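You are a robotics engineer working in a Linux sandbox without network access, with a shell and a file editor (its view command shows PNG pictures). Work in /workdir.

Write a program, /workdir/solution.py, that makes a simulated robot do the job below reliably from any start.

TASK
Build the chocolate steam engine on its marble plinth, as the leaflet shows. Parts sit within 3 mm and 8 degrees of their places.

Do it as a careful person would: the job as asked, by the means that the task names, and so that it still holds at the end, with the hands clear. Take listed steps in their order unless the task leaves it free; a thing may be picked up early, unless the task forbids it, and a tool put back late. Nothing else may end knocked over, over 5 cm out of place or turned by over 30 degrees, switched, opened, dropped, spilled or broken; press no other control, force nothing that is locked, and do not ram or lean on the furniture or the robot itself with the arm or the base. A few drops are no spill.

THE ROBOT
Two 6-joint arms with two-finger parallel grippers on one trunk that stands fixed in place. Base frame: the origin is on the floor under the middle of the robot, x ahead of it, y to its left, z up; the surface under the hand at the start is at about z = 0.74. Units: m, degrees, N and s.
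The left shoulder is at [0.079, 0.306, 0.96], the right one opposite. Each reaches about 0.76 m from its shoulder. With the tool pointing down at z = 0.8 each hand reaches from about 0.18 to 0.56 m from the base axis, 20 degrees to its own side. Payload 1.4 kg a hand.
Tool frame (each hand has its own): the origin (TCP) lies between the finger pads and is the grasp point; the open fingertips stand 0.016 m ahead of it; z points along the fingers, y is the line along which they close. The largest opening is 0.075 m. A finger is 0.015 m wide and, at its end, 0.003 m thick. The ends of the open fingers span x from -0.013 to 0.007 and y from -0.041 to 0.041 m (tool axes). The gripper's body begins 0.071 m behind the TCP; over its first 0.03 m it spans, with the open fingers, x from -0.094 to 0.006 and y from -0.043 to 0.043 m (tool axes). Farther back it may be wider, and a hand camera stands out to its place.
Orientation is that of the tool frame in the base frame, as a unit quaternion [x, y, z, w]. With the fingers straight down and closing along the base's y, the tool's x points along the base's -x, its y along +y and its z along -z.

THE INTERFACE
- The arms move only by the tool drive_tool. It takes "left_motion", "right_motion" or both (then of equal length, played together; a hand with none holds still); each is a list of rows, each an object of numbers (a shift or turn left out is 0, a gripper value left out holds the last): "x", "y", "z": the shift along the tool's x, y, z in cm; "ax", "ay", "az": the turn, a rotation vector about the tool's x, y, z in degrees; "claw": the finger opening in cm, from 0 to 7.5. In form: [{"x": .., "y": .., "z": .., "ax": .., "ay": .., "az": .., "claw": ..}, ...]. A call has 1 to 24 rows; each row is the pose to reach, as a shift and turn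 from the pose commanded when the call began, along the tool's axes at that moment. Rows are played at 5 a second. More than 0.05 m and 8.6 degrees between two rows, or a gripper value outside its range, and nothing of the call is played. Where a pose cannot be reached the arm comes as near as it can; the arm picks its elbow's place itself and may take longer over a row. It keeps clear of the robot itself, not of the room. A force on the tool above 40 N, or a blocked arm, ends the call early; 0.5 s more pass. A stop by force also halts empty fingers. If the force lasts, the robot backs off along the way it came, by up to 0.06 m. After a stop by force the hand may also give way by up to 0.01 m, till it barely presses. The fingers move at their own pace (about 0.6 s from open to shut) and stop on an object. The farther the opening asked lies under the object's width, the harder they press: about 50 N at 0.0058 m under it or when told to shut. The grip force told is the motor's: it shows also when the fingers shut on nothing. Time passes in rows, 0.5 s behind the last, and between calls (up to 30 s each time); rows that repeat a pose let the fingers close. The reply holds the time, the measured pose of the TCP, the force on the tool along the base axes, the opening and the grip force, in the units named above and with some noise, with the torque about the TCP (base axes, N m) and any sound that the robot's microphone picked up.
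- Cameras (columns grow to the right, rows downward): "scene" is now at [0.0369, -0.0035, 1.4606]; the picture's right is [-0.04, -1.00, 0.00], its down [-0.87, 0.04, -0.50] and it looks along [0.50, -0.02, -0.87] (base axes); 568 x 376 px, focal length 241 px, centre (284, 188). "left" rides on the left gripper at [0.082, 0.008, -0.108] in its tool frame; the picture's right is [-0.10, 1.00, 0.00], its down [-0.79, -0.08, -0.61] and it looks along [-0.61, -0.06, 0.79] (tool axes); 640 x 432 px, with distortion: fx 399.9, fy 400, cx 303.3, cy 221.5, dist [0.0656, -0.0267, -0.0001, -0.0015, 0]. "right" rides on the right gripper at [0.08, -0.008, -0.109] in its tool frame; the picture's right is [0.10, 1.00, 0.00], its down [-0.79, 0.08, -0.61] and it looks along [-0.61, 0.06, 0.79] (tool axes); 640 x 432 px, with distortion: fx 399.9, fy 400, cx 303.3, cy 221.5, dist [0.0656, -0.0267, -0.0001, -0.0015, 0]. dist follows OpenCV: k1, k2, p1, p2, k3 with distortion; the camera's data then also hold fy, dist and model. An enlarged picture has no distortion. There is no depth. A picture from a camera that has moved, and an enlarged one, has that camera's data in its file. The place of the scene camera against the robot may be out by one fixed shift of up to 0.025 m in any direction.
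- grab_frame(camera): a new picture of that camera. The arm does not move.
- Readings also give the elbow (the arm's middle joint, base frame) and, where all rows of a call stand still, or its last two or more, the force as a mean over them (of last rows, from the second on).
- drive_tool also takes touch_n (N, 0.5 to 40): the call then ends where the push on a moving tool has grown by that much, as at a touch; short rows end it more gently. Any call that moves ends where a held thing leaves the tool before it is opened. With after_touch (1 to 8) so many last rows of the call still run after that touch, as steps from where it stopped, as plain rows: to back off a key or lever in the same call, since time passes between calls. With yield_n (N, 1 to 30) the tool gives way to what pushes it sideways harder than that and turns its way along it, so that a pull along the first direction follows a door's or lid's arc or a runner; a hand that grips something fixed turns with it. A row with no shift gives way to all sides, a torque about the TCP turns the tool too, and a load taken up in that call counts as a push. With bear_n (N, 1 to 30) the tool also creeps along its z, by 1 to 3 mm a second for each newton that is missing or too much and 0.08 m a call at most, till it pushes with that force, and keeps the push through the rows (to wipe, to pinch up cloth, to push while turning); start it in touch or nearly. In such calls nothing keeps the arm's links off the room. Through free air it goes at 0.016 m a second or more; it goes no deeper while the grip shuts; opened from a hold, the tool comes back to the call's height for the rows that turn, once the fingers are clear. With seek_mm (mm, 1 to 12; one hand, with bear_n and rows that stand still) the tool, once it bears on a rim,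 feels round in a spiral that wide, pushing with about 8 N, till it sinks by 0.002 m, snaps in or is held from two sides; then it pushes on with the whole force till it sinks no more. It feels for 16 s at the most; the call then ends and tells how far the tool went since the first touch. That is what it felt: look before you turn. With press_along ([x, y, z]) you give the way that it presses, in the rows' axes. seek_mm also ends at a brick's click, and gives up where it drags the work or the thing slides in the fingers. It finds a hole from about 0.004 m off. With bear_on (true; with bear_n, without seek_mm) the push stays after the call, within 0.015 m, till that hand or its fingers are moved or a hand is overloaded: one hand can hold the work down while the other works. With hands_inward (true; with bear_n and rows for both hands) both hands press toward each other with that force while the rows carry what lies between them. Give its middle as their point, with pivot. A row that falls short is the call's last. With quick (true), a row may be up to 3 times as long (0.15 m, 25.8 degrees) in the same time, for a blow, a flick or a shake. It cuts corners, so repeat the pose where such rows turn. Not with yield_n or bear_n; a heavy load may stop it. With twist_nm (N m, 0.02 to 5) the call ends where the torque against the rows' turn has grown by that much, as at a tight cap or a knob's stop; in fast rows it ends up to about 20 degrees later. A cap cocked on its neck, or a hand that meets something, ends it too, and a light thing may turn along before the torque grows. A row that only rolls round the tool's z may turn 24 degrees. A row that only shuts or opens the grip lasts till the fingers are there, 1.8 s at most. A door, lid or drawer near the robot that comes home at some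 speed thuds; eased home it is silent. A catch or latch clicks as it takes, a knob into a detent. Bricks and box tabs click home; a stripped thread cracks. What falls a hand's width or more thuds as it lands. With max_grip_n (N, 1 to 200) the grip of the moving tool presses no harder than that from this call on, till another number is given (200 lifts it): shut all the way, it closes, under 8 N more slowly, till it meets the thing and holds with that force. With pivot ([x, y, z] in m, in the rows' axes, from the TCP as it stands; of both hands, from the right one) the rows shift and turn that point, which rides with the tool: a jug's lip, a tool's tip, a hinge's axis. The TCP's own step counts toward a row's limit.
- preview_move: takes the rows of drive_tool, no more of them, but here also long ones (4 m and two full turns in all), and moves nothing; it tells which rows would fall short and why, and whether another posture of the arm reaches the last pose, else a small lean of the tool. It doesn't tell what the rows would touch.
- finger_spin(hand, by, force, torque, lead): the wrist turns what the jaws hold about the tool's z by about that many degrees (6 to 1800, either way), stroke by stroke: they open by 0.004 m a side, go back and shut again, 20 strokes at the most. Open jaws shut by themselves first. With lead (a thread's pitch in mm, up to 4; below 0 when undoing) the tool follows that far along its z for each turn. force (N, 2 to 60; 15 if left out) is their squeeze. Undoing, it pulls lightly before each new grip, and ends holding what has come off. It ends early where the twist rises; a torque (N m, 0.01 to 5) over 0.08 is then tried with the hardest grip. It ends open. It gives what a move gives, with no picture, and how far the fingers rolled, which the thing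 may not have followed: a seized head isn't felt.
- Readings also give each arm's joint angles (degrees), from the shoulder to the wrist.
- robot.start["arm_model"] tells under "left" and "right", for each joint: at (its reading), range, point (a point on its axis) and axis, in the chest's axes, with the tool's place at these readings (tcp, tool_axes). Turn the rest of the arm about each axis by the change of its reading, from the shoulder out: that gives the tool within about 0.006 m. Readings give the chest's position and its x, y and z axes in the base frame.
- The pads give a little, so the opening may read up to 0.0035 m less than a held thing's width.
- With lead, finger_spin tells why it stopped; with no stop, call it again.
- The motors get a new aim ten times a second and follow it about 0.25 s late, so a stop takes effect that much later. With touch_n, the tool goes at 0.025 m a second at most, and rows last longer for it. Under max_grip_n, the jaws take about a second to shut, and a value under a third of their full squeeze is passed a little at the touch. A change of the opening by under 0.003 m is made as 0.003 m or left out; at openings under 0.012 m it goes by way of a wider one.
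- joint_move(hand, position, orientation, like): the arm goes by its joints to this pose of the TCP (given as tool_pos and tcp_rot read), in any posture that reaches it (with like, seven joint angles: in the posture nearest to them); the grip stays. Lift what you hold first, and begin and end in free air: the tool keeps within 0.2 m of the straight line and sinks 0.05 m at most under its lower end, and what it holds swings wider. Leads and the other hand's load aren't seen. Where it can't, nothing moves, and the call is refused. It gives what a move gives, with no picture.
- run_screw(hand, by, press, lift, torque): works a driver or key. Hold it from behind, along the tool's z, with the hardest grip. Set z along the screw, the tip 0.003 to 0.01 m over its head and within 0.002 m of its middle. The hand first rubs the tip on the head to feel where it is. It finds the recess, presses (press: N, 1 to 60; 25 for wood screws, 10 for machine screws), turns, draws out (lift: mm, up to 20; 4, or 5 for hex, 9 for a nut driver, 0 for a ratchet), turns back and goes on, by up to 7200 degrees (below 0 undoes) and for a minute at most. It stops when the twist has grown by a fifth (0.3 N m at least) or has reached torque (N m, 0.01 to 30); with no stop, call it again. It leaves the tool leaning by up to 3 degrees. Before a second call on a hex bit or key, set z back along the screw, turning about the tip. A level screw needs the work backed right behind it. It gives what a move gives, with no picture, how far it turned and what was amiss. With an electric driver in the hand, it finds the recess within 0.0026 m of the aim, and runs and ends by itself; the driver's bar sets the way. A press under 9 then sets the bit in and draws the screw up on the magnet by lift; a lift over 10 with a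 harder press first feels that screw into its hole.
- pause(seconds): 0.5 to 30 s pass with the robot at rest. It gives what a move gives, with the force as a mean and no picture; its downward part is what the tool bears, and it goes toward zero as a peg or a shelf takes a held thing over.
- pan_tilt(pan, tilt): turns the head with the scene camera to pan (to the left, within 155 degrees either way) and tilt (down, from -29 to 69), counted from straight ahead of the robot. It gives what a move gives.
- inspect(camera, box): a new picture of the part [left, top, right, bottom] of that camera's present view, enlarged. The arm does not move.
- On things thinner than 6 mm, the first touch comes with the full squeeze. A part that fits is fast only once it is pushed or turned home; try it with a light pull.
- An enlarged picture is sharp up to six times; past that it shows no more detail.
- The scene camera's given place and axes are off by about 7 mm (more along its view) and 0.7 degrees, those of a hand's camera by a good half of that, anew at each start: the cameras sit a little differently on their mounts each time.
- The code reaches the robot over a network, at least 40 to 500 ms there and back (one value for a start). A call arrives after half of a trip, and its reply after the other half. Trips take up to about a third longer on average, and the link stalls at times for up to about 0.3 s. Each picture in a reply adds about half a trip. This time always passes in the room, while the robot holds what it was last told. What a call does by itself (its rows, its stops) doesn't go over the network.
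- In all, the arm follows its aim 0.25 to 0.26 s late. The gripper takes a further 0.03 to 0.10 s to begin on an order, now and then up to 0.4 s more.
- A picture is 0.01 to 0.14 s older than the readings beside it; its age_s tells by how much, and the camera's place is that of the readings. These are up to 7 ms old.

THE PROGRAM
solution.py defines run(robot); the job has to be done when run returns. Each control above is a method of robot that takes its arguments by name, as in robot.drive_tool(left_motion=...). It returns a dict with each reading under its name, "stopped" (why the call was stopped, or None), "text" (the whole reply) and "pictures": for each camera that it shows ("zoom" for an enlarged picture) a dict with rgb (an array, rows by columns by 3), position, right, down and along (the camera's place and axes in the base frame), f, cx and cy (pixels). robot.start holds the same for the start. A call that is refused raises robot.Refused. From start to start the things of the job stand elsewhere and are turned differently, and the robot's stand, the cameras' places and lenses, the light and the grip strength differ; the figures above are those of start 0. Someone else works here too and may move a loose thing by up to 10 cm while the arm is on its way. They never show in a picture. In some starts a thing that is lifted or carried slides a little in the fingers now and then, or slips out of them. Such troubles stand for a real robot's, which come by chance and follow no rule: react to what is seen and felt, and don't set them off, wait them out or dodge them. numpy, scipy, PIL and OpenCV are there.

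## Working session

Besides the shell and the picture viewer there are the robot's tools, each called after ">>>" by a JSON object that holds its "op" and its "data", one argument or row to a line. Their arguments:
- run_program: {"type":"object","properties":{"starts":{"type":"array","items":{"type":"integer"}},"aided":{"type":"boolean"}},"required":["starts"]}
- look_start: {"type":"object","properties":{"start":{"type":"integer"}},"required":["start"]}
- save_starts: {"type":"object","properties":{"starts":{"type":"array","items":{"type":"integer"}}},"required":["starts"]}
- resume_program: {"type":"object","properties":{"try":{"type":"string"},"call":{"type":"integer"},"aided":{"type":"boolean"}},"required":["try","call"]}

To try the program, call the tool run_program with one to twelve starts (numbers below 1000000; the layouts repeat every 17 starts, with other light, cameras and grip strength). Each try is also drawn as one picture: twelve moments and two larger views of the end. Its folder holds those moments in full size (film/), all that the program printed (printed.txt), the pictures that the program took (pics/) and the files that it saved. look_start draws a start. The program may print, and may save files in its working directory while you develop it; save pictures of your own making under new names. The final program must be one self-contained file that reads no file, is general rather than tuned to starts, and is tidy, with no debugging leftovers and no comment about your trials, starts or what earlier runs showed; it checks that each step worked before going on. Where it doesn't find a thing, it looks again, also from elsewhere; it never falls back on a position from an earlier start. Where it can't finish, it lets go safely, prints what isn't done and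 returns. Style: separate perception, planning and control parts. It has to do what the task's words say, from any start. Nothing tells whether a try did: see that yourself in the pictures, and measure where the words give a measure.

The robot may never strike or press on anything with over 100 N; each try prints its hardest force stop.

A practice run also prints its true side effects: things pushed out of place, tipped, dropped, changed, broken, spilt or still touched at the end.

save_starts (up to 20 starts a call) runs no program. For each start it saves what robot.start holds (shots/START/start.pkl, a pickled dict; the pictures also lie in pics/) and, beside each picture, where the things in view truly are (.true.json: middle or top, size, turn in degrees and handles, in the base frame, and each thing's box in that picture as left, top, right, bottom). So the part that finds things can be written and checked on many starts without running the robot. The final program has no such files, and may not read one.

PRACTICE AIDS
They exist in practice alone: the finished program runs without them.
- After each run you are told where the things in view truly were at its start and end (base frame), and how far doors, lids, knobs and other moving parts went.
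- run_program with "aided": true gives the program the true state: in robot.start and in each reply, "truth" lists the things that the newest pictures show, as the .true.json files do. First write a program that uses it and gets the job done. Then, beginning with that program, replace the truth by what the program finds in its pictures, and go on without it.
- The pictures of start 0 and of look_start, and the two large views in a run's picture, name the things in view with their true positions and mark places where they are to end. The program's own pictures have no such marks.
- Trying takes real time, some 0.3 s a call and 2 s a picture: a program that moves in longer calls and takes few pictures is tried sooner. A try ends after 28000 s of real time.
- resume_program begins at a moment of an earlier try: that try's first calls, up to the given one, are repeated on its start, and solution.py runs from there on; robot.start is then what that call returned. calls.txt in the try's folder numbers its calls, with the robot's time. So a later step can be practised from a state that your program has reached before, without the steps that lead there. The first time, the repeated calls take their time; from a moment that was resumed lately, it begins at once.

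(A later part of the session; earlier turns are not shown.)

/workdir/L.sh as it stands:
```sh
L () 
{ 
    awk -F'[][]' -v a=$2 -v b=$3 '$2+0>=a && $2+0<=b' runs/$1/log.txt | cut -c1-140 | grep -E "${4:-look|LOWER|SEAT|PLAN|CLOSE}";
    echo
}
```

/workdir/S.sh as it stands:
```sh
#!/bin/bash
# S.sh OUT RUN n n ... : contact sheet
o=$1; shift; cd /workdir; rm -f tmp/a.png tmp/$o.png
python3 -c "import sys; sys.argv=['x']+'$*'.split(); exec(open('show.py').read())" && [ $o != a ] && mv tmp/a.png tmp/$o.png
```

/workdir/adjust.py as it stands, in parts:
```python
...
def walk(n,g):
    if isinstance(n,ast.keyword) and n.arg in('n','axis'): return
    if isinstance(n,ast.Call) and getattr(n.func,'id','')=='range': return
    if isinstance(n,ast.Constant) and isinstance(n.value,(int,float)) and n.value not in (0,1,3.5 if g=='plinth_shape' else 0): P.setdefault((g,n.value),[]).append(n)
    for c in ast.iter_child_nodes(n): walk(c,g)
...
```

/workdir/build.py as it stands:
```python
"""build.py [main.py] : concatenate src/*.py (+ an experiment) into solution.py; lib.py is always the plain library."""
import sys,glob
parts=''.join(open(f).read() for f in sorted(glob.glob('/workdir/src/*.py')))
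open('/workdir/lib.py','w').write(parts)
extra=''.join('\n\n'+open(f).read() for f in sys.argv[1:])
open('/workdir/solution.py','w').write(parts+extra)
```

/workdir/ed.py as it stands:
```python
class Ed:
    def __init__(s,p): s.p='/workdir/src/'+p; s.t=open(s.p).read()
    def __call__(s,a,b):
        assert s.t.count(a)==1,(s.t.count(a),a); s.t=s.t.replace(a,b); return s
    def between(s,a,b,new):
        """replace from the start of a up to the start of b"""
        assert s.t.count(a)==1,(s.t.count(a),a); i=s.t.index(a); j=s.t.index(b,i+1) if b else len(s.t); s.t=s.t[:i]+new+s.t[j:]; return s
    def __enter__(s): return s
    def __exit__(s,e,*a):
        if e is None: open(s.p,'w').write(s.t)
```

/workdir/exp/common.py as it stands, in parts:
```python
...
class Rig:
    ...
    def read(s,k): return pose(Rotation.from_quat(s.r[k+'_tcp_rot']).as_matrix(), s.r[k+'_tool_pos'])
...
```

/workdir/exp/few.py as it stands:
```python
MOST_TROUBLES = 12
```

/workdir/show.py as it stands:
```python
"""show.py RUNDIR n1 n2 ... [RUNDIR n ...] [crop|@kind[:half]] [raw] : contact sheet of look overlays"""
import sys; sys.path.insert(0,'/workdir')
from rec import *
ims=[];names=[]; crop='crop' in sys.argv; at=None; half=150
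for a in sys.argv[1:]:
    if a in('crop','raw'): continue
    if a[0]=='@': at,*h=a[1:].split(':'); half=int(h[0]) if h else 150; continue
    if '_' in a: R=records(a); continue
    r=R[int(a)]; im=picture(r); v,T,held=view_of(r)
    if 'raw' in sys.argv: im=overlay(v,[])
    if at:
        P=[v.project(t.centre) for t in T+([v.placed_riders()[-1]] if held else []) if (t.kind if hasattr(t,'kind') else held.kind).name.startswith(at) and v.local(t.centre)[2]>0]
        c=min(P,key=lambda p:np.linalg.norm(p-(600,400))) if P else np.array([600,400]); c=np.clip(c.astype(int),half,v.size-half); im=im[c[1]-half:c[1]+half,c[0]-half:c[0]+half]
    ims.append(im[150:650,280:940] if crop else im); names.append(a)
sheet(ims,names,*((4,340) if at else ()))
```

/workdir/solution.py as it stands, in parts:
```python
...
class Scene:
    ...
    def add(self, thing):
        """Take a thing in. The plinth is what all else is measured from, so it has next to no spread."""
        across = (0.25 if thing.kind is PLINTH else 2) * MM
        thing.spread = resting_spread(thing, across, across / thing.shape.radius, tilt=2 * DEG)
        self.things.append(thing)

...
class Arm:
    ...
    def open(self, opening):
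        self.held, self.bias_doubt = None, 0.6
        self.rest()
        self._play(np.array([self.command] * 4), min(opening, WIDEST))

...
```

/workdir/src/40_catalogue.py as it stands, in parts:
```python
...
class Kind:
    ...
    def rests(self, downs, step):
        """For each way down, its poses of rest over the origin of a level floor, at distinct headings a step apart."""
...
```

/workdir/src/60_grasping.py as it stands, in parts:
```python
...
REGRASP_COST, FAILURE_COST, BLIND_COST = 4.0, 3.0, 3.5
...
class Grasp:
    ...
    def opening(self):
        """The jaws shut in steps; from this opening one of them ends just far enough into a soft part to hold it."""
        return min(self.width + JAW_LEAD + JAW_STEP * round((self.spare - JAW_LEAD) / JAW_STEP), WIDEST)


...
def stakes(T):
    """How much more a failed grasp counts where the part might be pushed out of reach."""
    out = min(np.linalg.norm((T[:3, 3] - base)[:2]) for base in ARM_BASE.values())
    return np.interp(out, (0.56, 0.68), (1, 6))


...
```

```bash
cd /workdir && . ./L.sh; L 060_start121 844 880 "." | cut -c1-150; L 048_start102 655 760 "." | cut -c1-150 | grep -v "look"; ./S.sh b 060_start121 crop 147 148 149 150 151 152
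```

```text
[ 844] look149 d=3.3mm 0.3deg sup 0.83 boar:0.49/179 cab:0.48/37 
[ 844] SEATED True lamp [0.4 -0.5 0.] 0.2
[ 844] PLAN truffle (785,-290,740) 1^ yaw0 -> r cost 24.0/15 w20 table (377,266,762) 48v yaw-120 from (777,-288,761) 55v yaw123 8s
[ 845] travel l q=[38 -30 90 80 0 0] miss [-1.9 0. -1.3] 0.2
[ 846] travel r q=[15 67 45 33 -32 -73] miss [-1.6 -0.7 -2.6] 0.5
[ 849] look150 d=3.4mm 0.2deg sup 0.97  
[ 849] identified truffle [-1.5 1. 0.3] 0.9 views 1
[ 849] PLAN truffle (783,-289,740) 1^ yaw0 -> r cost 23.6/15 w20 table (376,264,761) 48v yaw-120 from (774,-286,761) 54v yaw124 8s
[ 849] STROKE truffle (783,-289,740) 1^ yaw0 r 714 (775,-287,776) 50v yaw-89 tip [4. 0.1 13.6] q [6.4 81.6 37.6 11.6 -6.9 -88.3] pull [-21.9
[ 850] travel r q=[6 77 38 15 -7 -88] miss [-0.1 -1.5 3.1] 0.3
[ 853] look151 d=2.1mm 0.4deg sup 0.87  
[ 855] line miss [0.1 0.1 4.] 0.3 F=[-1. -1. 0.]
[ 858] look152 d=1.5mm 0.3deg sup 0.92  
[ 860] line miss [-3.5 -2. -7.8] 0.9 F=[-3. -1. 2.]
[ 861] PRESS -2.5 went [0.6 0. -1.1] F=[1. 0. 2.]
[ 863] line miss [8.7 0.3 16.9] 2.7 F=[1. 0. -0.]
[ 865] line miss [1.2 0. 2.3] 0.4 F=[1. -1. 0.]
[ 867] OPEN 75.0 gap 75.0 moved [-0.8 -0.1 -0.7]
[ 871] travel r q=[-5 66 45 40 -1 100] miss [1.1 -0.8 4.] 0.5
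[ 874] look153 d=0.2mm 0.1deg sup 0.96  
[ 874] identified truffle [23.7 0.9 -2.3] 86.5 views 1
[ 874] PLAN truffle (781,-338,748) 88^ yaw-15 -> None 2s
[ 875] travel r q=[-8 68 46 23 12 13] miss [-0.5 0.4 1.1] 0.1
[ 878] look154 d=0.3mm 0.2deg sup 0.94  
[ 878] identified truffle [3.7 1.2 0.3] 2.5 views 1
[ 878] PLAN truffle (784,-337,749) 89^ yaw-18 -> None 2s
[ 878] STROKE truffle (784,-337,749) 89^ yaw-18 r 719 (780,-323,769) 55v yaw-92 tip [4.2 -0.1 11.6] q [3.4 81.3 43.7 0.7 -7.2 -88.7] pull [-
[ 879] travel r q=[3 76 46 4 -7 -89] miss [0.3 -1.7 1.6] 0.2

[ 655] travel r q=[17 69 43 29 24 -45] miss [0.8 1. -0.2] 0.2
[ 658] identified sand dome [-0.6 -1.5 -0.1] 1.1 views 1
[ 658] PLAN sand dome (699,-22,740) 1^ yaw0 -> r cost 16.6/10 w18 seat10 (481,-62,878) 51v yaw-144 from (691,-28,760) 53v yaw-120 1s
[ 658] STROKE sand dome (699,-22,740) 1^ yaw0 r 704 (689,-25,770) 50v yaw-115 tip [0. 0. 10.4] q [26.8 85.8 23. 20.9 -3.6 -29.9] pull [-41.3
[ 659] travel r q=[27 83 20 26 -4 -30] miss [1.1 -1.4 3.4] 0.2
[ 663] line miss [0.2 0.7 1.6] 0.3 F=[0. -0. 1.]
[ 667] line miss [-1.3 -0.5 -1.2] 0.2 F=[-0. 0. 0.]
[ 668] PRESS -2.5 went [-0.4 0.9 -1.3] F=[-1. -0. 2.]
[ 670] line miss [9. 4.3 15.2] 2.6 F=[2. 1. 0.]
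[ 672] line miss [0.7 0.8 1.1] 0.3 F=[-1. -0. -2.]
[ 674] OPEN 75.0 gap 74.9 moved [1.4 0.7 2.3]
[ 675] travel r q=[12 70 41 41 34 -49] miss [0.4 -0.3 -3.2] 0.2
[ 678] identified sand dome [41.1 18. 0.3] 0.8 views 1
[ 678] PLAN sand dome (699,-22,740) 1^ yaw0 -> r cost 16.4/10 w18 seat10 (481,-60,878) 51v yaw-159 from (691,-28,760) 53v yaw-120 1s
[ 679] travel r q=[16 71 39 31 24 -31] miss [0.4 0.5 0.3] 0.2
[ 682] identified sand dome [-0.4 1.6 -0.1] 0.5 views 1
[ 682] PLAN sand dome (699,-21,740) 1^ yaw0 -> r cost 16.4/10 w18 seat10 (481,-60,878) 51v yaw-159 from (691,-27,760) 53v yaw-120 1s
[ 682] STROKE sand dome (699,-21,740) 1^ yaw0 r 704 (689,-24,770) 50v yaw-114 tip [-0. 0. 10.4] q [26.8 85.5 23.6 20.6 -3.6 -30.] pull [-41.
[ 683] travel r q=[27 83 21 26 -4 -30] miss [-0.7 -1.7 0.1] 0.3
[ 687] line miss [-1.4 -0.2 -3.7] 0.3 F=[-0. 0. 0.]
[ 691] line miss [-1.4 -0.8 -1.2] 0.4 F=[-0. -0. 1.]
[ 692] PRESS -2.5 went [-0.1 0.3 -1.3] F=[1. 0. 2.]
[ 694] line miss [6.1 2.7 15.6] 2.2 F=[2. 1. -0.]
[ 696] line miss [1. -0.8 1.7] 0.4 F=[-3. -2. 0.]
[ 698] OPEN 75.0 gap 74.6 moved [0.3 0.2 0.4]
[ 699] travel r q=[13 67 47 37 34 -63] miss [-0.8 -0.1 -0.5] 0.2
[ 702] identified sand dome [41.8 17.8 -0.5] 0.7 views 1
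[ 702] PLAN sand dome (700,-22,740) 0^ yaw0 -> r cost 16.5/10 w18 seat10 (481,-60,878) 51v yaw-159 from (692,-28,760) 53v yaw-120 1s
[ 703] travel r q=[16 71 39 31 24 -30] miss [-0.1 0.1 0.4] 0.2
[ 706] identified sand dome [-0.8 2.1 -0.1] 0.3 views 1
[ 706] PLAN sand dome (699,-20,740) 1^ yaw0 -> r cost 16.6/10 w18 seat10 (481,-60,878) 51v yaw-159 from (691,-26,759) 53v yaw-120 1s
[ 706] STROKE sand dome (699,-20,740) 1^ yaw0 r 704 (689,-24,770) 50v yaw-114 tip [0. 0. 10.4] q [26.9 85.9 23. 20.9 -3.7 -30.] pull [-41.2 
[ 708] travel r q=[27 83 21 26 -4 -30] miss [2.2 1.2 4.2] 0.5
[ 712] line miss [-0.5 0.2 -1.4] 0.3 F=[0. 0. -0.]
[ 716] line miss [-1.7 -0.8 -1.7] 0.4 F=[0. -0. 1.]
[ 717] PRESS -2.5 went [0.7 -0.1 -1.1] F=[1. 0. 1.]
[ 719] line miss [7.4 2.3 15.6] 2.4 F=[2. 1. -0.]
[ 721] line miss [0.7 1.4 2.6] 0.4 F=[-1. 1. -1.]
[ 723] OPEN 75.0 gap 74.9 moved [0.4 0.2 0.5]
[ 724] travel r q=[13 67 47 37 34 -63] miss [0.6 0.9 -0.1] 0.2
[ 727] identified sand dome [42.5 17.5 -0.2] 0.6 views 1
[ 727] PLAN sand dome (701,-22,740) 1^ yaw0 -> r cost 17.2/11 w18 seat10 (481,-60,878) 51v yaw-159 from (693,-28,760) 53v yaw-120 1s
[ 728] travel r q=[16 72 38 32 24 -30] miss [-1.3 -0.8 -0.7] 0.3
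[ 731] identified sand dome [-0.6 1.8 -0.1] 0.1 views 1
[ 731] PLAN sand dome (700,-20,740) 1^ yaw0 -> r cost 17.2/10 w18 seat10 (481,-60,878) 51v yaw-159 from (693,-26,760) 53v yaw-120 1s
[ 734] travel r q=[24 70 50 7 6 -25] miss [0.8 -0.2 -0.5] 0.2
[ 737] identified sand dome [0.2 -0.5 0.1] 0.5 views 1
[ 738] line miss [-0.1 -0. -1.7] 0.4 F=[-2. -2. 0.]
[ 742] line miss [-0.8 -0.5 -1.2] 0.2 F=[-2. -0. 1.]
[ 743] settle True n=1 to [-0.1 0.4 0.2] 0.2
[ 748] settle True n=2 to [0.1 0.5 0.8] 0.2
[ 751] CLOSE gap 17.2 F 8.9 moved [-3.9 -1.6 -0.3]
[ 752] line miss [-0.4 -0.4 -0.8] 0.1 F=[-1. 0. 0.]
[ 755] PLAN sand dome in hand -> r cost 6.1/0 w18 seat10 (482,-61,878) 54v yaw-138 0s
[ 757] travel r q=[30 17 113 -4 2 -9] miss [-0.5 -1.4 0.7] 0.1
```

View /workdir/tmp/b.png

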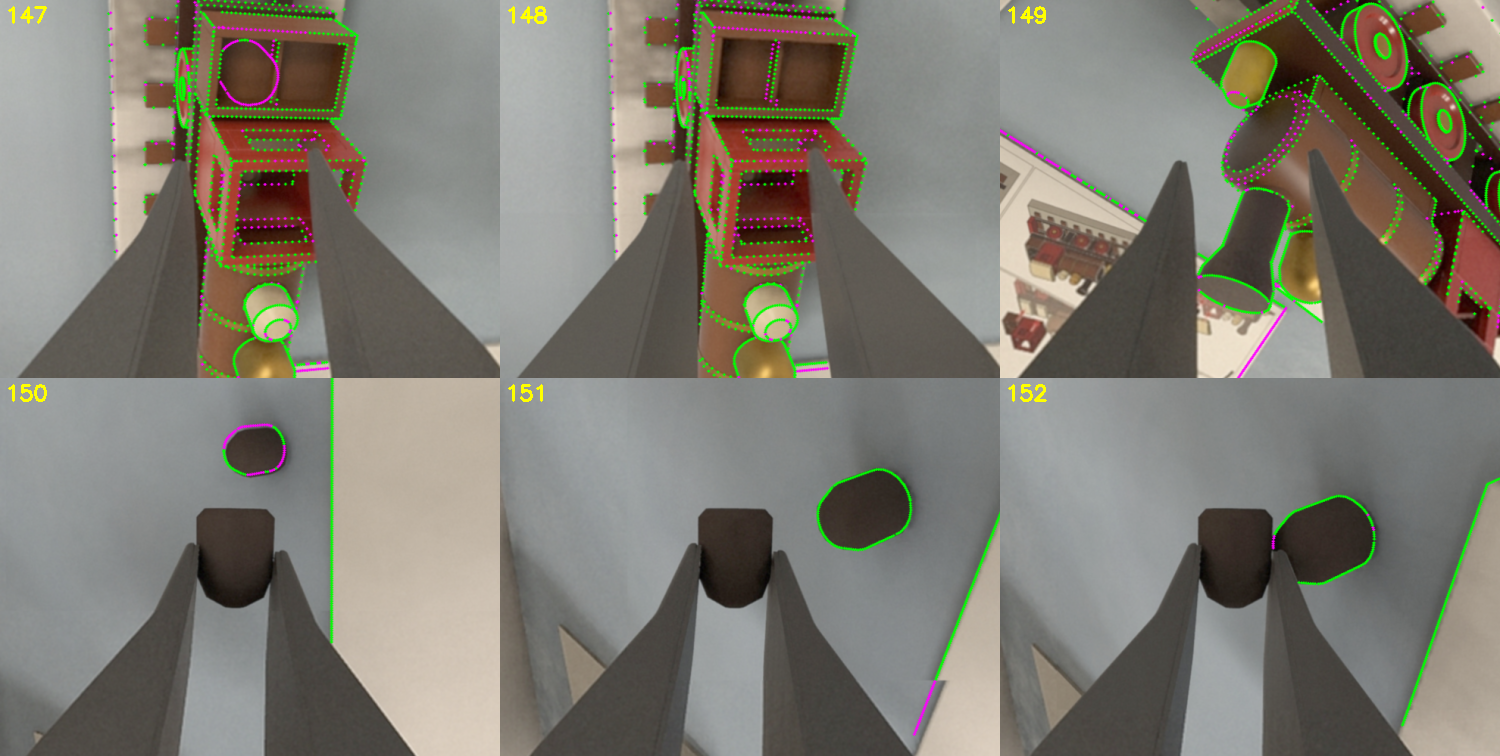

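```bash
cd /workdir && for r in "042_start24 925 1010" "030_start19 845 900" "048_start104 1040 1210"; do set -- $r; echo == $1; grep -E "TROUBLE|STOP|SOUND|PLAN|SEATED|CLOSE|STROKE|PRESS|END" runs/$1/log.txt | cut -c1-150 | awk -F'[][]' -v a=$2 -v b=$3 '$2+0>=a && $2+0<=b'; tail -1 runs/$1/log.txt; done
```

```text
== 042_start24
[ 927] SEATED True truffle [1.4 -1.2 0.2] 0.2
[ 927] PLAN truffle (785,-388,760) 26v yaw-30 -> None 1s
[ 932] PLAN truffle (791,-390,741) 2^ yaw141 -> None 1s
[ 932] STROKE truffle (791,-390,741) 2^ yaw141 r 737 (782,-387,774) 60v yaw-97 tip [3.9 -0.5 13.6] q [-0.8 87.4 34.4 0.7 -6.4 -88.3] pull [-44.7 5.5 0
[ 942] PRESS -2.5 went [-0.8 1.4 -1.1] F=[-2. 1. 2.]
[ 952] PLAN truffle (743,-389,740) 0^ yaw141 -> r cost 24.4/2 w20 table (404,-161,758) 51v yaw-150 from (736,-388,757) 51v yaw171 18s
[ 956] PLAN truffle (744,-387,741) 8^ yaw141 -> r cost 31.4/8 w20 table (404,-161,757) 54v yaw-150 from (739,-384,758) 51v yaw133 16s
[ 960] PLAN truffle (745,-387,741) 7^ yaw141 -> r cost 31.7/9 w20 table (404,-161,757) 54v yaw-150 from (739,-388,758) 51v yaw-149 18s
[ 964] PLAN truffle (744,-388,740) 6^ yaw141 -> r cost 28.6/5 w20 table (404,-161,757) 54v yaw-150 from (739,-386,758) 50v yaw146 17s
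[ 982] CLOSE gap 18.6 F 2.3 moved [0.8 0.5 -0.8]
[ 986] PLAN truffle in hand -> r cost 21.9/0 w20 table (288,178,757) 51v yaw-105 7s
[1006] PLAN truffle (291,182,739) 0^ yaw-120 -> l cost 13.4/2 w20 seat11 (563,29,863) 30v yaw178 from (288,187,767) 30v yaw120 4s
[1206] END open [] cpu 301
== 030_start19
[ 848] PLAN truffle (771,-299,740) 1^ yaw-0 -> r cost 30.5/14 w20 table (288,177,761) 51v yaw-105 from (763,-297,760) 54v yaw136 8s
[ 848] STROKE truffle (771,-299,740) 1^ yaw-0 r 712 (764,-297,775) 50v yaw-90 tip [4. 0. 13.6] q [6.3 81.1 38.8 10.6 -7.1 -87.9] pull [-22.5 -39. 0.]
[ 859] PRESS -2.5 went [-1.5 0.1 -3.6] F=[2. 0. 1.]
[ 871] PLAN truffle (772,-299,740) 0^ yaw-0 -> r cost 36.8/16 w20 table (288,177,765) 51v yaw-105 from (763,-302,764) 55v yaw-135 8s
[ 875] PLAN truffle (777,-297,740) 6^ yaw-0 -> r cost 40.9/20 w20 seat11 (480,172,859) 57v yaw-178 from (769,-299,764) 57v yaw-124 9s
[ 895] CLOSE gap 18.2 F 2.2 moved [-1.3 -1.3 0.2]
[ 899] PLAN truffle in hand -> r cost 20.5/0 w19 table (288,178,765) 54v yaw-99 10s
[1083] END open [] cpu 263
== 048_start104
[1046] PLAN truffle (781,-283,740) 2^ yaw-0 -> r cost 22.8/14 w20 table (287,348,760) 54v yaw-105 from (771,-282,761) 54v yaw136 9s
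[1046] STROKE truffle (781,-283,740) 2^ yaw-0 r 714 (774,-281,775) 50v yaw-89 tip [4. 0.1 13.6] q [6.6 81.6 37.8 11.3 -7.1 -88.5] pull [-21.6 -39.5 0.
[1057] PRESS -2.5 went [0.4 0.7 -1.9] F=[-2. -0. 2.]
[1074] PLAN truffle (758,-309,740) 2^ yaw0 -> r cost 14.2/2 w20 table (288,179,758) 51v yaw-105 from (751,-308,758) 51v yaw-178 9s
[1099] CLOSE gap 18.2 F 3.4 moved [0.7 0.5 0.4]
[1103] PLAN truffle in hand -> r cost 11.9/0 w20 table (286,8,756) 49v yaw-120 11s
[1123] PLAN truffle (291,15,739) 7^ yaw60 -> l cost 3.2/1 w20 seat12 (469,182,854) 0v yaw-117 from (293,18,764) 7v yaw30 2s
[1145] CLOSE gap 18.5 F 2.6 moved [1.1 0.6 -0.1]
[1149] PLAN truffle in hand -> l cost 0.6/0 w20 seat11 (493,182,854) 1v yaw-117 0s
[1179] SEATED True truffle [-0.2 0.3 0.] 0.3
[1197] PLAN truffle (791,-300,755) 68v yaw-75 -> None 1s
[1202] PLAN truffle (797,-324,748) 89^ yaw14 -> None 1s
[1202] STROKE truffle (797,-324,748) 89^ yaw14 r 727 (787,-310,768) 55v yaw-91 tip [4.6 -0.1 11.6] q [4.2 85.7 34.6 5.6 -7.2 -88.7] pull [-35. -28.3 0
[1575] END open [] cpu 276
```

```bash
cd /workdir && ls runs/060_start118/state0538.pkl runs/060_start122/state0812.pkl runs/060_start119/state0451.pkl && printf '%s\n' /workdir/runs/060_start118/state0538.pkl /workdir/runs/060_start122/state0812.pkl /workdir/runs/060_start119/state0451.pkl > tmp/resume.txt && python3 build.py exp/dbg.py exp/few.py exp/resume.py && python3 -c "import ast; ast.parse(open('solution.py').read())"
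```

```text
runs/060_start118/state0538.pkl
runs/060_start119/state0451.pkl
runs/060_start122/state0812.pkl
```

>>> {"op": "resume_program", "data": {
  "try": "060_start118",
  "call": 538
}}

```text
start 118: the program ran to its end; ended at 1575 s after 537 calls; force stops 0; side effects: none; picture: runs/061_start118/film.png
truly, at the start (base frame, m): marble track plinth middle [0.54, 0.028, 0.774], turned 175.0 degrees; chocolate wheelset middle [0.592, 0.103, 0.757], turned 68.0 degrees; chocolate wheelset middle [0.34, 0.289, 0.757], turned -155.0 degrees; chocolate wheelset middle [0.387, 0.392, 0.757], turned -94.0 degrees; chocolate footplate middle [0.572, 0.361, 0.755], turned 86.0 degrees; chocolate boiler middle [0.714, 0.345, 0.773], turned 166.0 degrees; chocolate funnel middle [0.708, -0.287, 0.751], turned 103.0 degrees; steam dome middle [0.742, -0.31, 0.751], turned 152.0 degrees; sand dome middle [0.557, -0.459, 0.748], turned 11.0 degrees; chocolate lamp middle [0.348, -0.295, 0.75], turned 129.0 degrees; chocolate cab middle [0.433, -0.41, 0.773], turned -57.0 degrees; cab roof middle [0.792, 0.232, 0.749], turned 16.0 degrees; coal bunker middle [0.553, -0.383, 0.758], turned -69.0 degrees; coal truffle middle [0.549, -0.238, 0.758], turned -30.0 degrees; coal truffle middle [0.432, -0.099, 0.752], turned -75.0 degrees
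truly, at the end (base frame, m): marble track plinth middle [0.515, 0.055, 0.774], turned 151.0 degrees; chocolate wheelset middle [0.563, 0.027, 0.782], turned -29.0 degrees; chocolate wheelset middle [0.467, 0.082, 0.782], turned 151.0 degrees; chocolate wheelset middle [0.523, 0.05, 0.782], turned 151.0 degrees; chocolate footplate middle [0.519, 0.052, 0.81], turned 151.0 degrees; chocolate boiler middle [0.545, 0.037, 0.838], turned 151.0 degrees; chocolate funnel middle [0.572, 0.021, 0.876], turned 75.0 degrees; steam dome middle [0.547, 0.036, 0.869], turned 157.0 degrees; sand dome middle [0.521, 0.05, 0.866], turned 89.0 degrees; chocolate lamp middle [0.597, 0.009, 0.82], turned -14.0 degrees; chocolate cab middle [0.481, 0.073, 0.838], turned -30.0 degrees; cab roof middle [0.48, 0.073, 0.869], turned -31.0 degrees; coal bunker middle [0.446, 0.093, 0.822], turned -29.0 degrees; coal truffle middle [0.439, 0.081, 0.835], turned -132.0 degrees; coal truffle middle [0.452, 0.104, 0.835], turned -43.0 degrees
The engine is built.
```

>>> {"op": "resume_program", "data": {
  "try": "060_start122",
  "call": 812
}}

```text
start 122: the program ran to its end; ended at 1249 s after 128 calls; force stops 0; side effects: none; picture: runs/062_start122/film.png
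truly, at the start (base frame, m): marble track plinth middle [0.401, 0.135, 0.774], turned 7.0 degrees; chocolate wheelset middle [0.489, 0.493, 0.763], turned 154.0 degrees; chocolate wheelset middle [0.485, 0.263, 0.76], turned 144.0 degrees; chocolate wheelset middle [0.684, 0.2, 0.757], turned -56.0 degrees; chocolate footplate middle [0.58, 0.399, 0.755], turned -90.0 degrees; chocolate boiler middle [0.687, 0.098, 0.768], turned 169.0 degrees; chocolate funnel middle [0.353, 0.023, 0.758], turned -106.0 degrees; steam dome middle [0.592, -0.097, 0.757], turned 77.0 degrees; sand dome middle [0.552, -0.016, 0.748], turned -136.0 degrees; chocolate cab middle [0.585, 0.085, 0.768], turned -46.0 degrees; cab roof middle [0.52, 0.577, 0.749], turned 123.0 degrees; coal bunker middle [0.492, -0.089, 0.756], turned -171.0 degrees; coal truffle middle [0.508, 0.018, 0.752], turned 10.0 degrees; coal truffle middle [0.555, -0.184, 0.758], turned -164.0 degrees; parts board middle [0.574, -0.225, 0.743], turned -78.0 degrees; parts board middle [0.58, 0.395, 0.745], turned -90.0 degrees
truly, at the end (base frame, m): marble track plinth middle [0.401, 0.135, 0.774], turned 7.0 degrees; chocolate wheelset middle [0.394, 0.133, 0.782], turned -173.0 degrees; chocolate wheelset middle [0.456, 0.142, 0.782], turned -173.0 degrees; chocolate footplate middle [0.397, 0.134, 0.81], turned 7.0 degrees; chocolate boiler middle [0.366, 0.13, 0.838], turned 7.0 degrees; chocolate funnel middle [0.334, 0.126, 0.876], turned -98.0 degrees; steam dome middle [0.364, 0.13, 0.869], turned -125.0 degrees; sand dome middle [0.393, 0.133, 0.866], turned -99.0 degrees; chocolate lamp middle [0.308, 0.123, 0.82], turned -48.0 degrees; chocolate cab middle [0.439, 0.139, 0.838], turned 7.0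 degrees; cab roof middle [0.438, 0.139, 0.869], turned 7.0 degrees; coal bunker middle [0.479, 0.145, 0.822], turned -173.0 degrees; coal truffle middle [0.477, 0.156, 0.835], turned -163.0 degrees; coal truffle middle [0.481, 0.132, 0.835], turned 113.0 degrees
The engine is built.
```

>>> {"op": "resume_program", "data": {
  "try": "060_start119",
  "call": 451
}}

```text
start 119: the program ran to its end; ended at 1282 s after 472 calls; force stops 0; side effects: none; picture: runs/063_start119/film.png
truly, at the start (base frame, m): marble track plinth middle [0.492, -0.061, 0.774], turned -99.0 degrees; chocolate wheelset middle [0.56, 0.29, 0.763], turned -113.0 degrees; chocolate wheelset middle [0.287, 0.057, 0.757], turned -167.0 degrees; chocolate wheelset middle [0.332, 0.334, 0.757], turned -22.0 degrees; chocolate footplate middle [0.678, 0.377, 0.755], turned -7.0 degrees; chocolate boiler middle [0.669, 0.073, 0.768], turned 153.0 degrees; chocolate funnel middle [0.646, -0.517, 0.758], turned -164.0 degrees; steam dome middle [0.605, -0.163, 0.751], turned 129.0 degrees; sand dome middle [0.703, -0.018, 0.748], turned -11.0 degrees; chocolate lamp middle [0.379, -0.262, 0.75], turned 96.0 degrees; chocolate cab middle [0.572, -0.379, 0.774], turned 86.0 degrees; cab roof middle [0.675, 0.283, 0.755], turned 143.0 degrees; coal bunker middle [0.513, -0.453, 0.758], turned -93.0 degrees; coal truffle middle [0.346, -0.347, 0.752], turned 6.0 degrees; coal truffle middle [0.464, -0.35, 0.758], turned -68.0 degrees; parts board middle [0.578, 0.271, 0.745], turned -88.0 degrees
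truly, at the end (base frame, m): marble track plinth middle [0.492, -0.061, 0.774], turned -99.0 degrees; chocolate wheelset middle [0.5, -0.005, 0.782], turned -99.0 degrees; chocolate wheelset middle [0.483, -0.116, 0.782], turned -99.0 degrees; chocolate wheelset middle [0.494, -0.053, 0.782], turned 81.0 degrees; chocolate footplate middle [0.492, -0.057, 0.81], turned -98.0 degrees; chocolate boiler middle [0.496, -0.027, 0.838], turned -98.0 degrees; chocolate funnel middle [0.5, 0.004, 0.876], turned -142.0 degrees; steam dome middle [0.496, -0.025, 0.869], turned 150.0 degrees; sand dome middle [0.492, -0.054, 0.866], turned -18.0 degrees; chocolate cab middle [0.487, -0.099, 0.838], turned -98.0 degrees; cab roof middle [0.487, -0.099, 0.869], turned 83.0 degrees; coal bunker middle [0.48, -0.139, 0.822], turned 82.0 degrees; coal truffle middle [0.492, -0.14, 0.835], turned 58.0 degrees; coal truffle middle [0.467, -0.137, 0.835], turned 162.0 degrees
The engine is built.
```

```bash
cd /workdir; for r in 061_start118 062_start122 063_start119; do echo == $r; grep -E "TROUBLE|STOP|SOUND|CRASH|PLAN|SEATED|LOWERED|CLOSE|STROKE|DRIFTS|END|SLIDE" runs/$r/log.txt | cut -c1-150 | head -60; done
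```

```text
== 061_start118
[   2] PLAN lamp (358,-283,740) 1^ yaw0 -> r cost 23.5/1 w16 table (520,-329,762) 55v yaw180 from (362,-276,760) 34v yaw-120 16s
[  20] CLOSE gap 15.1 F 7.2 moved [-0.1 0.4 -0.2]
[  24] PLAN lamp in hand -> r cost 21.5/0 w16 table (519,-329,762) 55v yaw180 6s
[  47] PLAN lamp (540,-328,754) 89v yaw-90 -> r cost 13.6/1 w16 seat7 (600,18,830) 60v yaw92 from (524,-328,765) 31v yaw-180 1s
[  70] CLOSE gap 15.0 F 11.5 moved [-0.1 -0.3 -0.1]
[  74] PLAN lamp in hand -> r cost 12.6/0 w16 seat7 (600,18,830) 62v yaw92 0s
[ 111] LOWERED True [-0.5 0. 0.3] 0.2
[ 117] SEATED True lamp [-0.7 -0.3 0.] 0.3
[ 117] PLAN funnel (703,-264,749) 82^ yaw-15 -> r cost 11.4/1 w18 table (374,-168,757) 40v yaw-120 from (709,-265,757) 41v yaw174 5s
[ 133] CLOSE gap 17.2 F 6.2 moved [-0.1 1.2 -0.6]
[ 137] PLAN funnel in hand -> r cost 10.9/0 w18 table (374,-168,756) 40v yaw-119 3s
[ 161] PLAN funnel (372,-172,749) 83^ yaw60 -> l cost 3.4/1 w26 seat8 (575,47,898) 45v yaw-88 from (391,-139,760) 38v yaw60 0s
[ 181] CLOSE gap 24.8 F 7.0 moved [1.1 -1.2 0.7]
[ 185] PLAN funnel in hand -> l cost 2.1/0 w26 seat8 (575,43,898) 44v yaw-88 0s
[ 199] LOWERED True [-0.6 0.5 0.3] 0.2
[ 205] SEATED True funnel [0.1 0.5 -0.] 0.7
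[ 205] PLAN steam dome (757,-290,740) 2^ yaw0 -> r cost 8.5/2 w23 seat9 (542,57,875) 48v yaw168 from (749,-290,757) 49v yaw-179 1s
[ 221] CLOSE gap 22.0 F 10.7 moved [-0.9 -0.4 -0.1]
[ 225] PLAN steam dome in hand -> r cost 4.7/0 w23 seat9 (544,55,876) 49v yaw-178 0s
[ 260] LOWERED True [-0.3 -0.5 0.4] 0.4
[ 266] SEATED True steam dome [-0.2 -0. 0.2] 0.4
[ 266] PLAN sand dome (572,-444,740) 1^ yaw0 -> r cost 3.4/1 w18 seat10 (518,66,878) 30v yaw-148 from (567,-440,760) 31v yaw135 0s
[ 285] CLOSE gap 17.4 F 6.9 moved [-1.7 0.1 -0.3]
[ 289] PLAN sand dome in hand -> r cost 2.3/0 w18 seat10 (518,66,877) 30v yaw-148 0s
[ 303] LOWERED True [-0.3 0.1 0.4] 0.5
[ 309] SEATED True sand dome [-0.1 0.2 0.] 0.0
[ 309] PLAN truffle (438,-84,740) 1^ yaw0 -> l cost 3.5/1 w20 seat11 (452,122,854) 15v yaw-88 from (439,-82,765) 15v yaw-120 2s
[ 334] CLOSE gap 18.2 F 2.3 moved [-0.4 -0.4 0.7]
[ 338] PLAN truffle in hand -> l cost 2.0/0 w20 seat11 (452,121,853) 13v yaw-89 0s
[ 363] LOWERED True [0.2 -0.8 -0.4] 0.1
[ 378] SEATED True truffle [0.1 -1.2 0.] 0.1
[ 378] PLAN truffle (559,-222,746) 1^ yaw-0 -> r cost 5.5/2 w20 seat12 (434,100,853) 31v yaw-13 from (559,-229,773) 30v yaw90 1s
[ 397] CLOSE gap 18.1 F 4.3 moved [-0.9 0. -0.3]
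[ 401] PLAN truffle in hand -> r cost 2.9/0 w20 seat12 (434,100,854) 29v yaw-13 0s
[ 416] LOWERED True [-0.1 -0.3 0.4] 0.1
[ 436] SEATED True truffle [-0.9 0.4 0.] 0.1
[ 436] PLAN roof (790,258,743) 1^ yaw18 -> None 5s
[ 441] PLAN roof (787,258,743) 0^ yaw17 -> None 4s
[ 441] STROKE roof (787,258,743) 0^ yaw17 r 733 (787,260,771) 65v yaw-107 tip [12.7 -0.7 11.3] q [-1.3 88.1 32.7 -6.4 -4.2 -57.4] pull [-44.9 2.6 0.]
[ 464] PLAN roof (746,259,742) 2^ yaw18 -> l cost 10.3/2 w54 seat13 (460,102,875) 48v yaw152 from (722,251,756) 50v yaw-163 1s
[ 489] CLOSE gap 53.6 F 9.3 moved [0.7 1.5 -0.4]
[ 493] PLAN roof in hand -> l cost 4.8/0 w55 seat13 (460,102,874) 49v yaw154 0s
[ 507] LOWERED True [-0.1 0.8 0.2] 0.7
[ 513] SEATED True roof [0.1 0.4 0.3] 1.6
[ 534] SEATED True lamp [-0.6 -0.2 0.] 0.2
[ 536] DRIFTS whe 0.9 whe 0.6 whe 0.6 foo 0.7 boi 1.1 bun 1.1 cab 1.2 lam 1.0 fun 1.7 ste 1.2 san 1.1 tru 1.5 tru 2.0 roo 1.4
[ 536] END open [] cpu 103
== 062_start122
[   2] PLAN truffle (438,15,739) 2^ yaw-180 -> l cost 4.4/1 w20 seat11 (478,141,854) 0v yaw143 from (438,13,764) 2v yaw45 2s
[  21] CLOSE gap 18.6 F 3.1 moved [-0.2 -0.3 0.8]
[  25] PLAN truffle in hand -> l cost 3.0/0 w20 seat11 (478,142,853) 0v yaw143 0s
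[  37] LOWERED True [-0.6 -0.3 0.9] 0.8
[  52] SEATED True truffle [0.2 -1. 0.] 0.2
[  52] PLAN roof (514,590,742) 1^ yaw123 -> l cost 1.0/0 w48 seat13 (435,151,885) 15v yaw97 from (512,588,768) 16v yaw-148 0s
[  67] CLOSE gap 47.1 F 13.7 moved [1.7 0.6 1.3]
[  71] PLAN roof in hand -> l cost 0.6/0 w48 seat13 (434,152,883) 15v yaw97 0s
[  87] LOWERED True [-0.5 1.6 2.6] 1.0
[  93] SEATED True roof [-0.7 -0.3 0.3] 0.5
[ 112] SEATED True lamp [0.1 -0.3 0.] 0.3
[ 123] SEATED True truffle [-1. -0.7 0.] 0.1
[ 126] SEATED True truffle [0.6 -0.8 0.1] 0.1
[ 127] DRIFTS whe 0.5 whe 0.7 whe 0.6 foo 0.8 boi 0.8 bun 0.7 cab 1.0 lam 0.7 fun 0.7 ste 1.0 san 0.5 tru 1.0 tru 1.3 roo 1.7
[ 127] END open [] cpu 21
== 063_start119
[   2] PLAN lamp (385,-267,740) 1^ yaw-0 -> r cost 6.1/0 w16 table (380,14,759) 0v yaw-75 from (385,-267,759) 1v yaw-90 2s
[  21] CLOSE gap 15.7 F 4.9 moved [0.2 0.9 -0.4]
[  25] PLAN lamp in hand -> r cost 5.6/0 w17 table (380,14,759) 0v yaw120 1s
[  45] PLAN lamp (381,15,739) 1^ yaw-150 -> l cost 1.9/0 w16 seat7 (513,29,833) 15v yaw-99 from (382,16,758) 14v yaw-135 1s
[  66] CLOSE gap 15.1 F 10.4 moved [0.2 -0.1 0.2]
[  70] PLAN lamp in hand -> l cost 1.4/0 w16 seat7 (512,29,834) 14v yaw-98 0s
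[ 111] LOWERED True [0.5 -0. -3.1] 0.4
[ 117] SEATED True lamp [0. 0.7 0.] 0.1
[ 117] PLAN funnel (653,-527,740) 1^ yaw0 -> r cost 4.7/1 w26 seat8 (507,-0,887) 45v yaw-159 from (651,-527,769) 45v yaw-179 0s
[ 137] CLOSE gap 23.8 F 10.5 moved [1.1 -0.6 0.6]
[ 141] PLAN funnel in hand -> r cost 2.9/0 w26 seat8 (508,-0,887) 43v yaw-159 0s
[ 158] LOWERED True [0.6 -0.6 0.7] 1.1
[ 164] SEATED True funnel [0.3 0. 0.2] 0.5
[ 164] PLAN steam dome (612,-169,740) 1^ yaw0 -> r cost 2.1/1 w23 seat9 (504,-35,878) 15v yaw97 from (611,-173,760) 16v yaw75 0s
[ 182] CLOSE gap 22.4 F 7.8 moved [0.2 -0.9 0.]
[ 186] PLAN steam dome in hand -> r cost 0.7/0 w23 seat9 (504,-35,877) 15v yaw97 0s
[ 218] LOWERED True [0.1 -0. 0.1] 0.3
[ 225] SEATED True steam dome [0.1 0.3 0.] 0.1
[ 225] PLAN sand dome (711,-24,740) 0^ yaw-0 -> r cost 17.9/11 w18 seat10 (491,-63,878) 51v yaw-159 from (704,-30,760) 53v yaw-120 1s
[ 231] PLAN sand dome (712,-23,741) 1^ yaw-0 -> r cost 17.3/11 w18 seat10 (491,-63,878) 51v yaw-159 from (704,-29,760) 53v yaw-120 1s
[ 231] STROKE sand dome (712,-23,741) 1^ yaw-0 r 707 (706,-28,770) 45v yaw113 tip [3.3 1.4 10.4] q [20.1 84.7 28.7 21.8 0.9 85.6] pull [-41.4 -17.6 0.
[ 252] PLAN sand dome (677,-35,740) 1^ yaw-0 -> r cost 11.5/7 w18 seat10 (492,-62,876) 45v yaw-158 from (671,-41,758) 45v yaw-135 0s
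[ 257] PLAN sand dome (678,-35,740) 0^ yaw-0 -> r cost 8.3/2 w18 seat10 (495,-63,875) 48v yaw-144 from (673,-40,757) 48v yaw-135 1s
[ 273] CLOSE gap 17.3 F 10.0 moved [0.7 -0.3 1.1]
[ 277] PLAN sand dome in hand -> r cost 5.8/0 w18 seat10 (495,-63,878) 50v yaw-144 0s
[ 297] LOWERED True [-0.9 0.1 -1.5] 0.3
[ 303] SEATED True sand dome [-0.4 -0.5 -0.] 0.3
[ 303] PLAN truffle (469,-358,746) 1^ yaw0 -> r cost 2.7/1 w20 seat11 (475,-143,854) 0v yaw97 from (469,-358,771) 1v yaw-120 1s
[ 319] CLOSE gap 18.1 F 4.1 moved [0.4 1. 0.7]
[ 323] PLAN truffle in hand -> r cost 2.0/0 w20 seat11 (474,-142,853) 1v yaw112 0s
[ 337] LOWERED True [0.1 -0.6 -0.6] 0.5
[ 348] SEATED True truffle [0.3 -1. -0.] 0.1
[ 348] PLAN truffle (352,-351,740) 1^ yaw0 -> r cost 3.1/1 w20 seat12 (499,-146,853) 0v yaw127 from (351,-351,765) 1v yaw60 1s
[ 365] CLOSE gap 18.6 F 2.3 moved [-0.9 0.4 -0.1]
[ 369] PLAN truffle in hand -> r cost 2.5/0 w20 seat12 (500,-147,852) 1v yaw112 0s
[ 382] LOWERED True [-0.6 -0.2 -2.] 0.4
[ 393] SEATED True truffle [-1.1 0.2 0.] 0.4
[ 393] PLAN roof (684,279,749) 0^ yaw141 -> l cost 7.1/2 w48 seat13 (484,-103,882) 45v yaw172 from (679,272,771) 45v yaw-129 0s
[ 410] CLOSE gap 46.7 F 12.1 moved [-0.5 -0.7 0.]
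[ 415] PLAN roof in hand -> l cost 3.6/0 w48 seat13 (484,-103,884) 45v yaw172 0s
[ 431] LOWERED True [0.2 0.6 0.8] 0.6
[ 437] SEATED True roof [-0.1 1.2 0.3] 0.4
[ 458] SEATED True lamp [-0.1 0.6 0.] 0.1
[ 470] SEATED True truffle [-0.5 -0.6 -0.] 0.3
[ 471] DRIFTS whe 1.0 whe 0.6 whe 1.0 foo 0.4 boi 1.6 bun 1.0 cab 0.8 lam 0.9 fun 1.5 ste 1.2 san 1.0 tru 0.7 tru 0.8 roo 1.0
[ 471] END open [] cpu 56
```

```bash
cd /workdir && python3 build.py && awk 'length>120{print FILENAME": "FNR": "length}' src/*.py; python3 -m pyflakes solution.py 2>&1 | head; python3 - <<'E'
import ast,re,collections
s=open('/workdir/solution.py').read(); t=ast.parse(s)
names=collections.Counter(re.findall(r'[A-Za-z_]\w*',s))
defs=set()
for n in ast.walk(t):
    if isinstance(n,(ast.FunctionDef,ast.ClassDef)): defs.add(n.name)
    if isinstance(n,ast.Name) and isinstance(n.ctx,ast.Store): defs.add(n.id)
    if isinstance(n,ast.Attribute) and isinstance(n.ctx,ast.Store): defs.add(n.attr)
    if isinstance(n,ast.arg): defs.add(n.arg)
print([d for d in defs if names[d]<2]); print(len(s.splitlines()))
E
grep -n "#" src/*.py | grep -v "# ====" | cut -c1-170
```

```text
src/56_scene.py: 244: 121
src/60_grasping.py: 362: 123
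python3.13: No module named pyflakes
[]
3171
src/10_geometry.py:23:# Geometry
src/20_kinematics.py:4:# Arm kinematics
src/20_kinematics.py:12:# base yaw, shoulder, elbow, wrist pitch, wrist yaw, roll
src/20_kinematics.py:15:BENT_ELBOW = 19.5 * DEG  # any straighter, and the joints' friction reads as a large force
src/20_kinematics.py:16:STEADY_ELBOW = 36 * DEG  # any straighter, and fine moves get jerky
src/20_kinematics.py:17:BENDING = np.array([0, -0.489, 1, -0.511, 0, 0])  # how the joints turn as a nearly straight arm bends
src/30_solids.py:4:# Solid models: unions of convex pieces
src/40_catalogue.py:4:# Catalogue: the parts, where the leaflet puts them, and the hand
src/40_catalogue.py:5:# (lengths in mm; x runs from the engine's front to its rear, z is up)
src/40_catalogue.py:248:# Sections of a finger across the tool's z: z, least and greatest x, inner and outer face from the pad
src/50_pictures.py:4:# Perception: pictures and their colours
src/50_pictures.py:7:# For each material from TABLE to GREY: mean, standard deviation and correlations of its colour
src/50_pictures.py:8:# features (log red/green, log blue/green, log brightness), counted from those of the lit table top
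src/52_fitting.py:4:# Perception: fitting poses to the edges in a picture
src/54_finding.py:4:# Perception: finding things that lie on the table
src/54_finding.py:8:NEAREST, FARTHEST = 0.21, (0.95, 0.8)  # ahead, and to either side; what shows beyond that isn't on the table
src/56_scene.py:4:# Perception: keeping track of the things and of the arms' true poses
src/60_grasping.py:4:# Planning: grasps, and chains of them from where a part lies to its seat
src/60_grasping.py:11:PAD_DEPTHS = (13, 0.6), (9, 0.2), (4, 0.0), (-2, 0.0)  # where the pads press, in mm ahead of the TCP, and the cost
src/62_paths.py:4:# Planning: free ways for an arm, and places to look from
src/64_sliding.py:4:# Planning: sliding things to where the arms can work on them
src/70_control.py:4:# Control: the head and the arms
src/80_task.py:4:# The job: watching
src/80_task.py:239:# The job: building
src/80_task.py:243:SETBACKS = Trouble, ValueError, LookupError  # the latter two come from fits and plans that have nothing to go on
src/80_task.py:287:    # ---- sliding things
src/80_task.py:363:    # ---- taking a part
src/80_task.py:452:    # ---- leaving a part
src/80_task.py:559:    # ---- the whole job
```

```bash
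cd /workdir && cat > tmp/e.py <<'E'
exec(open('/workdir/ed.py').read())
with Ed('56_scene.py') as R:
    R('''"""Whether the picture has another part of that kind just behind or before it, whose outline may pass for its own."""''','''"""Whether another part of that kind is just behind or before it in the picture, and may pass for it."""''')
with Ed('60_grasping.py') as R:
    R('''        stages = [(15, [], REGRASP_COST + 2), (15, rests[:1], 12), (5, rests[:1], 30), (15, rests, 25), (5, rests, np.inf)]
''','''        stages = [(15, [], REGRASP_COST + 2), (15, rests[:1], 12), (5, rests[:1], 30), (15, rests, 25), (5, rests, 0)]
''')
    R('''else [(15, rests, np.inf)]:''','''else [(15, rests, 25)]:''')
    R('''            elif good_enough > 12 and stakes(self.thing.pose) > 1:''','''            elif (step < 15 or len(rests) > 1) and stakes(self.thing.pose) > 1:''')
with Ed('62_paths.py') as R:
    R('''    """How far along a way of tool poses the fingers have to go before they may narrow from that gap to that opening."""
    if opening >= gap:
        return 0
''','''    """How far along a way of tool poses the hand has to go before its fingers may move from that gap to another."""
''')
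with Ed('70_control.py') as R:
    R('''        These narrow only once nothing stands between them. They come to an opening exactly only from some way off,
        and with no limit on their force.''','''        These move only once they are clear of things. They come to an opening exactly only from some way off, and
        with no limit on their force.''')
E
python3 tmp/e.py; grep -n "def rests" -A22 src/40_catalogue.py; grep -n "downs" src/*.py | cut -c1-150; grep -n "= Kind(\|= round_kind(" -A1 src/40_catalogue.py | cut -c1-150
```

```text
132:    def rests(self, downs, step):
133-        """For each way down, its poses of rest over the origin of a level floor, at distinct headings a step apart."""
134-        for down in downs:
135-            R = turn_between(down, -Z)
136-            middle = R @ self.shape.centre
137-            rest = pose(R, [-middle[0], -middle[1], -(self.shape.corners @ R[2]).min()])
138-            keeps_level = np.sum(self.symmetries[:, :3, :3] @ R[2] @ R[2] > 0.999)
139-            yield pose(rot(np.arange(0, 2 * np.pi / keeps_level - 1e-6, step)[:, None] * Z)) @ rest
140-
141-
142-def both_ways(pinches):
143-    return [(point, s * axis, width, cost) for point, axis, width, cost in pinches for s in BOTH]
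144-
145-
146-def round_peg(point, width, cost):
147-    return [(point, axis, width, cost) for axis in turns_about(Z, 12)[:6, :3, 1]]
148-
149-
150-def box_pinches(length, width, heights):
151-    """Across the middle of a box at these (height, cost), and near its upper corners."""
152-    top = max(heights)[0] + 2
153-    return ([((0, 0, z), axis, size, cost) for axis, size in ((X, length), (Y, width)) for z, cost in heights]
154-            + [((s * (length / 2 - 6), 0, top), Y, width, 2) for s in BOTH]
src/40_catalogue.py:95:    It can be put down with any of downs pointing down, and may also come to lie with one of perches so.
src/40_catalogue.py:100:    downs: list
src/40_catalogue.py:126:        ways = [*self.downs]
src/40_catalogue.py:132:    def rests(self, downs, step):
src/40_catalogue.py:134:        for down in downs:
src/40_catalogue.py:158:def round_kind(name, profiles, material, downs, pinches, slants=(), grip_n=8, size_doubt=SIZE_DOUBT):
src/40_catalogue.py:165:    return Kind(name, shape, turns_about(Z, 24), downs, pinches, grip_n, perches=perches)
src/54_finding.py:116:        downs = [*kind.downs, *kind.perches]
src/54_finding.py:117:        self.rests = np.concatenate(list(kind.rests(kind.all_ways_down() if propped else downs, 15 * DEG)))
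src/60_grasping.py:361:        rests = list(self.kind.rests(self.kind.downs, 30 * DEG))
170:LEAFLET = Kind("leaflet", leaflet_shape(), ONCE, [-Z], [], enough_support=0.3)
171:BOARD = Kind("board", Shape([block(span(0, 270), span(0, 250), (0, 6), WHITE)]), TWICE, [-Z], [])
172:PLINTH = Kind("plinth", plinth_shape(), ONCE, [-Z], both_ways(
173-    [((x, 0, 54), axis, width, 0) for x in PILLARS for axis, width in ((X, 15.7), (Y, 27.7))]), 40)
174:WHEELSET = Kind("wheelset", wheelset_shape(), (TWICE[:, None] @ turns_about(Y, 24)).reshape(-1, 4, 4), [-Z, Y],
175-                [((0, 0, 0), Y, 51.2, 0), ((0, 21.8, 0), X, 34, 1), ((0, 0, 0), X, 8.4, 1)])
176:FOOTPLATE = Kind("footplate", footplate_shape(), ONCE, [-Z, Z, Y, -Y], both_ways(
177-    [((2 + x, 0, 6), Y, 54, (x / 18) ** 2) for x in (0, -15, 15, -30, 30, -60, 60)]
--
179:BOILER = Kind("boiler", boiler_shape(), ONCE, [-Z, X, -X, (0, 1, -0.26), (0, -1, -0.26)], both_ways(
180-    [((x, 0, 26.3), Y, 42, (x / 14) ** 2) for x in (0, -12, 12, -28, 28)]
--
185:CAB = Kind("cab", cab_shape(), TWICE, [-Z, Z, X, Y], box_pinches(42.2, 48.2, [(10, 0.5), (26, 0), (50, 0.5)])
186-           + [((s * 11, 22.2, 52), t * Y, 3.8, 4) for s in BOTH for t in BOTH]
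--
188:BUNKER = Kind("bunker", bunker_shape(), TWICE, [-Z, Z, X, Y], box_pinches(32.1, 53.1, [(12, 0), (18, 0.3)]), 12, 0.2)
189:ROOF = Kind("roof", roof_shape(), TWICE, [-Z, Z, X],
190-            [((0, y, z), X, 48, (y / 12) ** 2) for y, z in ((0, 12.5), (-12, 12), (12, 12), (-20, 11), (20, 11))]
--
192:FUNNEL = round_kind("funnel", [[(0, 8.9), (22, 8.9)], [(22, 8.9), (31.5, 12.65), (37.1, 13.05)]], DARK,
193-                    [-Z, Z, (1, 0, -0.125)], [(33, 25.8, 0), (12, 17.8, 0)])
194:STEAM_DOME = round_kind("steam dome", [[(0, 11.5), (12.75, 11.5), (18.1, 9.5), (20.65, 6.3), (22, 1.8)]], GOLD,
195-                        [-Z, X], [(8, 23, 0), (11, 23, 1)], (110, 141, 165))
196:SAND_DOME = round_kind("sand dome", [[(0, 9), (13.1, 9), (17, 5.1)]], CREAM, [-Z, Z, X],
197-                       [(8, 18, 0), (11, 18, 1)], (135,))
198:LAMP = round_kind("lamp", [[(0, 8), (15.8, 8), (21, 4.05)]], YELLOW, [-Z, Z, X], [(10, 16, 0), (13.5, 16, 0.7)], (127,),
199-                  size_doubt=0.7 * MM)
200:TRUFFLE = round_kind("truffle", [[(0, 8.3), (2, 9.9), (15.5, 9.9), (21, 7.6), (22.7, 5.5), (24, 2.4)]], DARK, [-Z, X],
201-                     [(12, 20, 0), (16, 20, 0.3)], (113, 141, 180), grip_n=1, size_doubt=0.6 * MM)
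```

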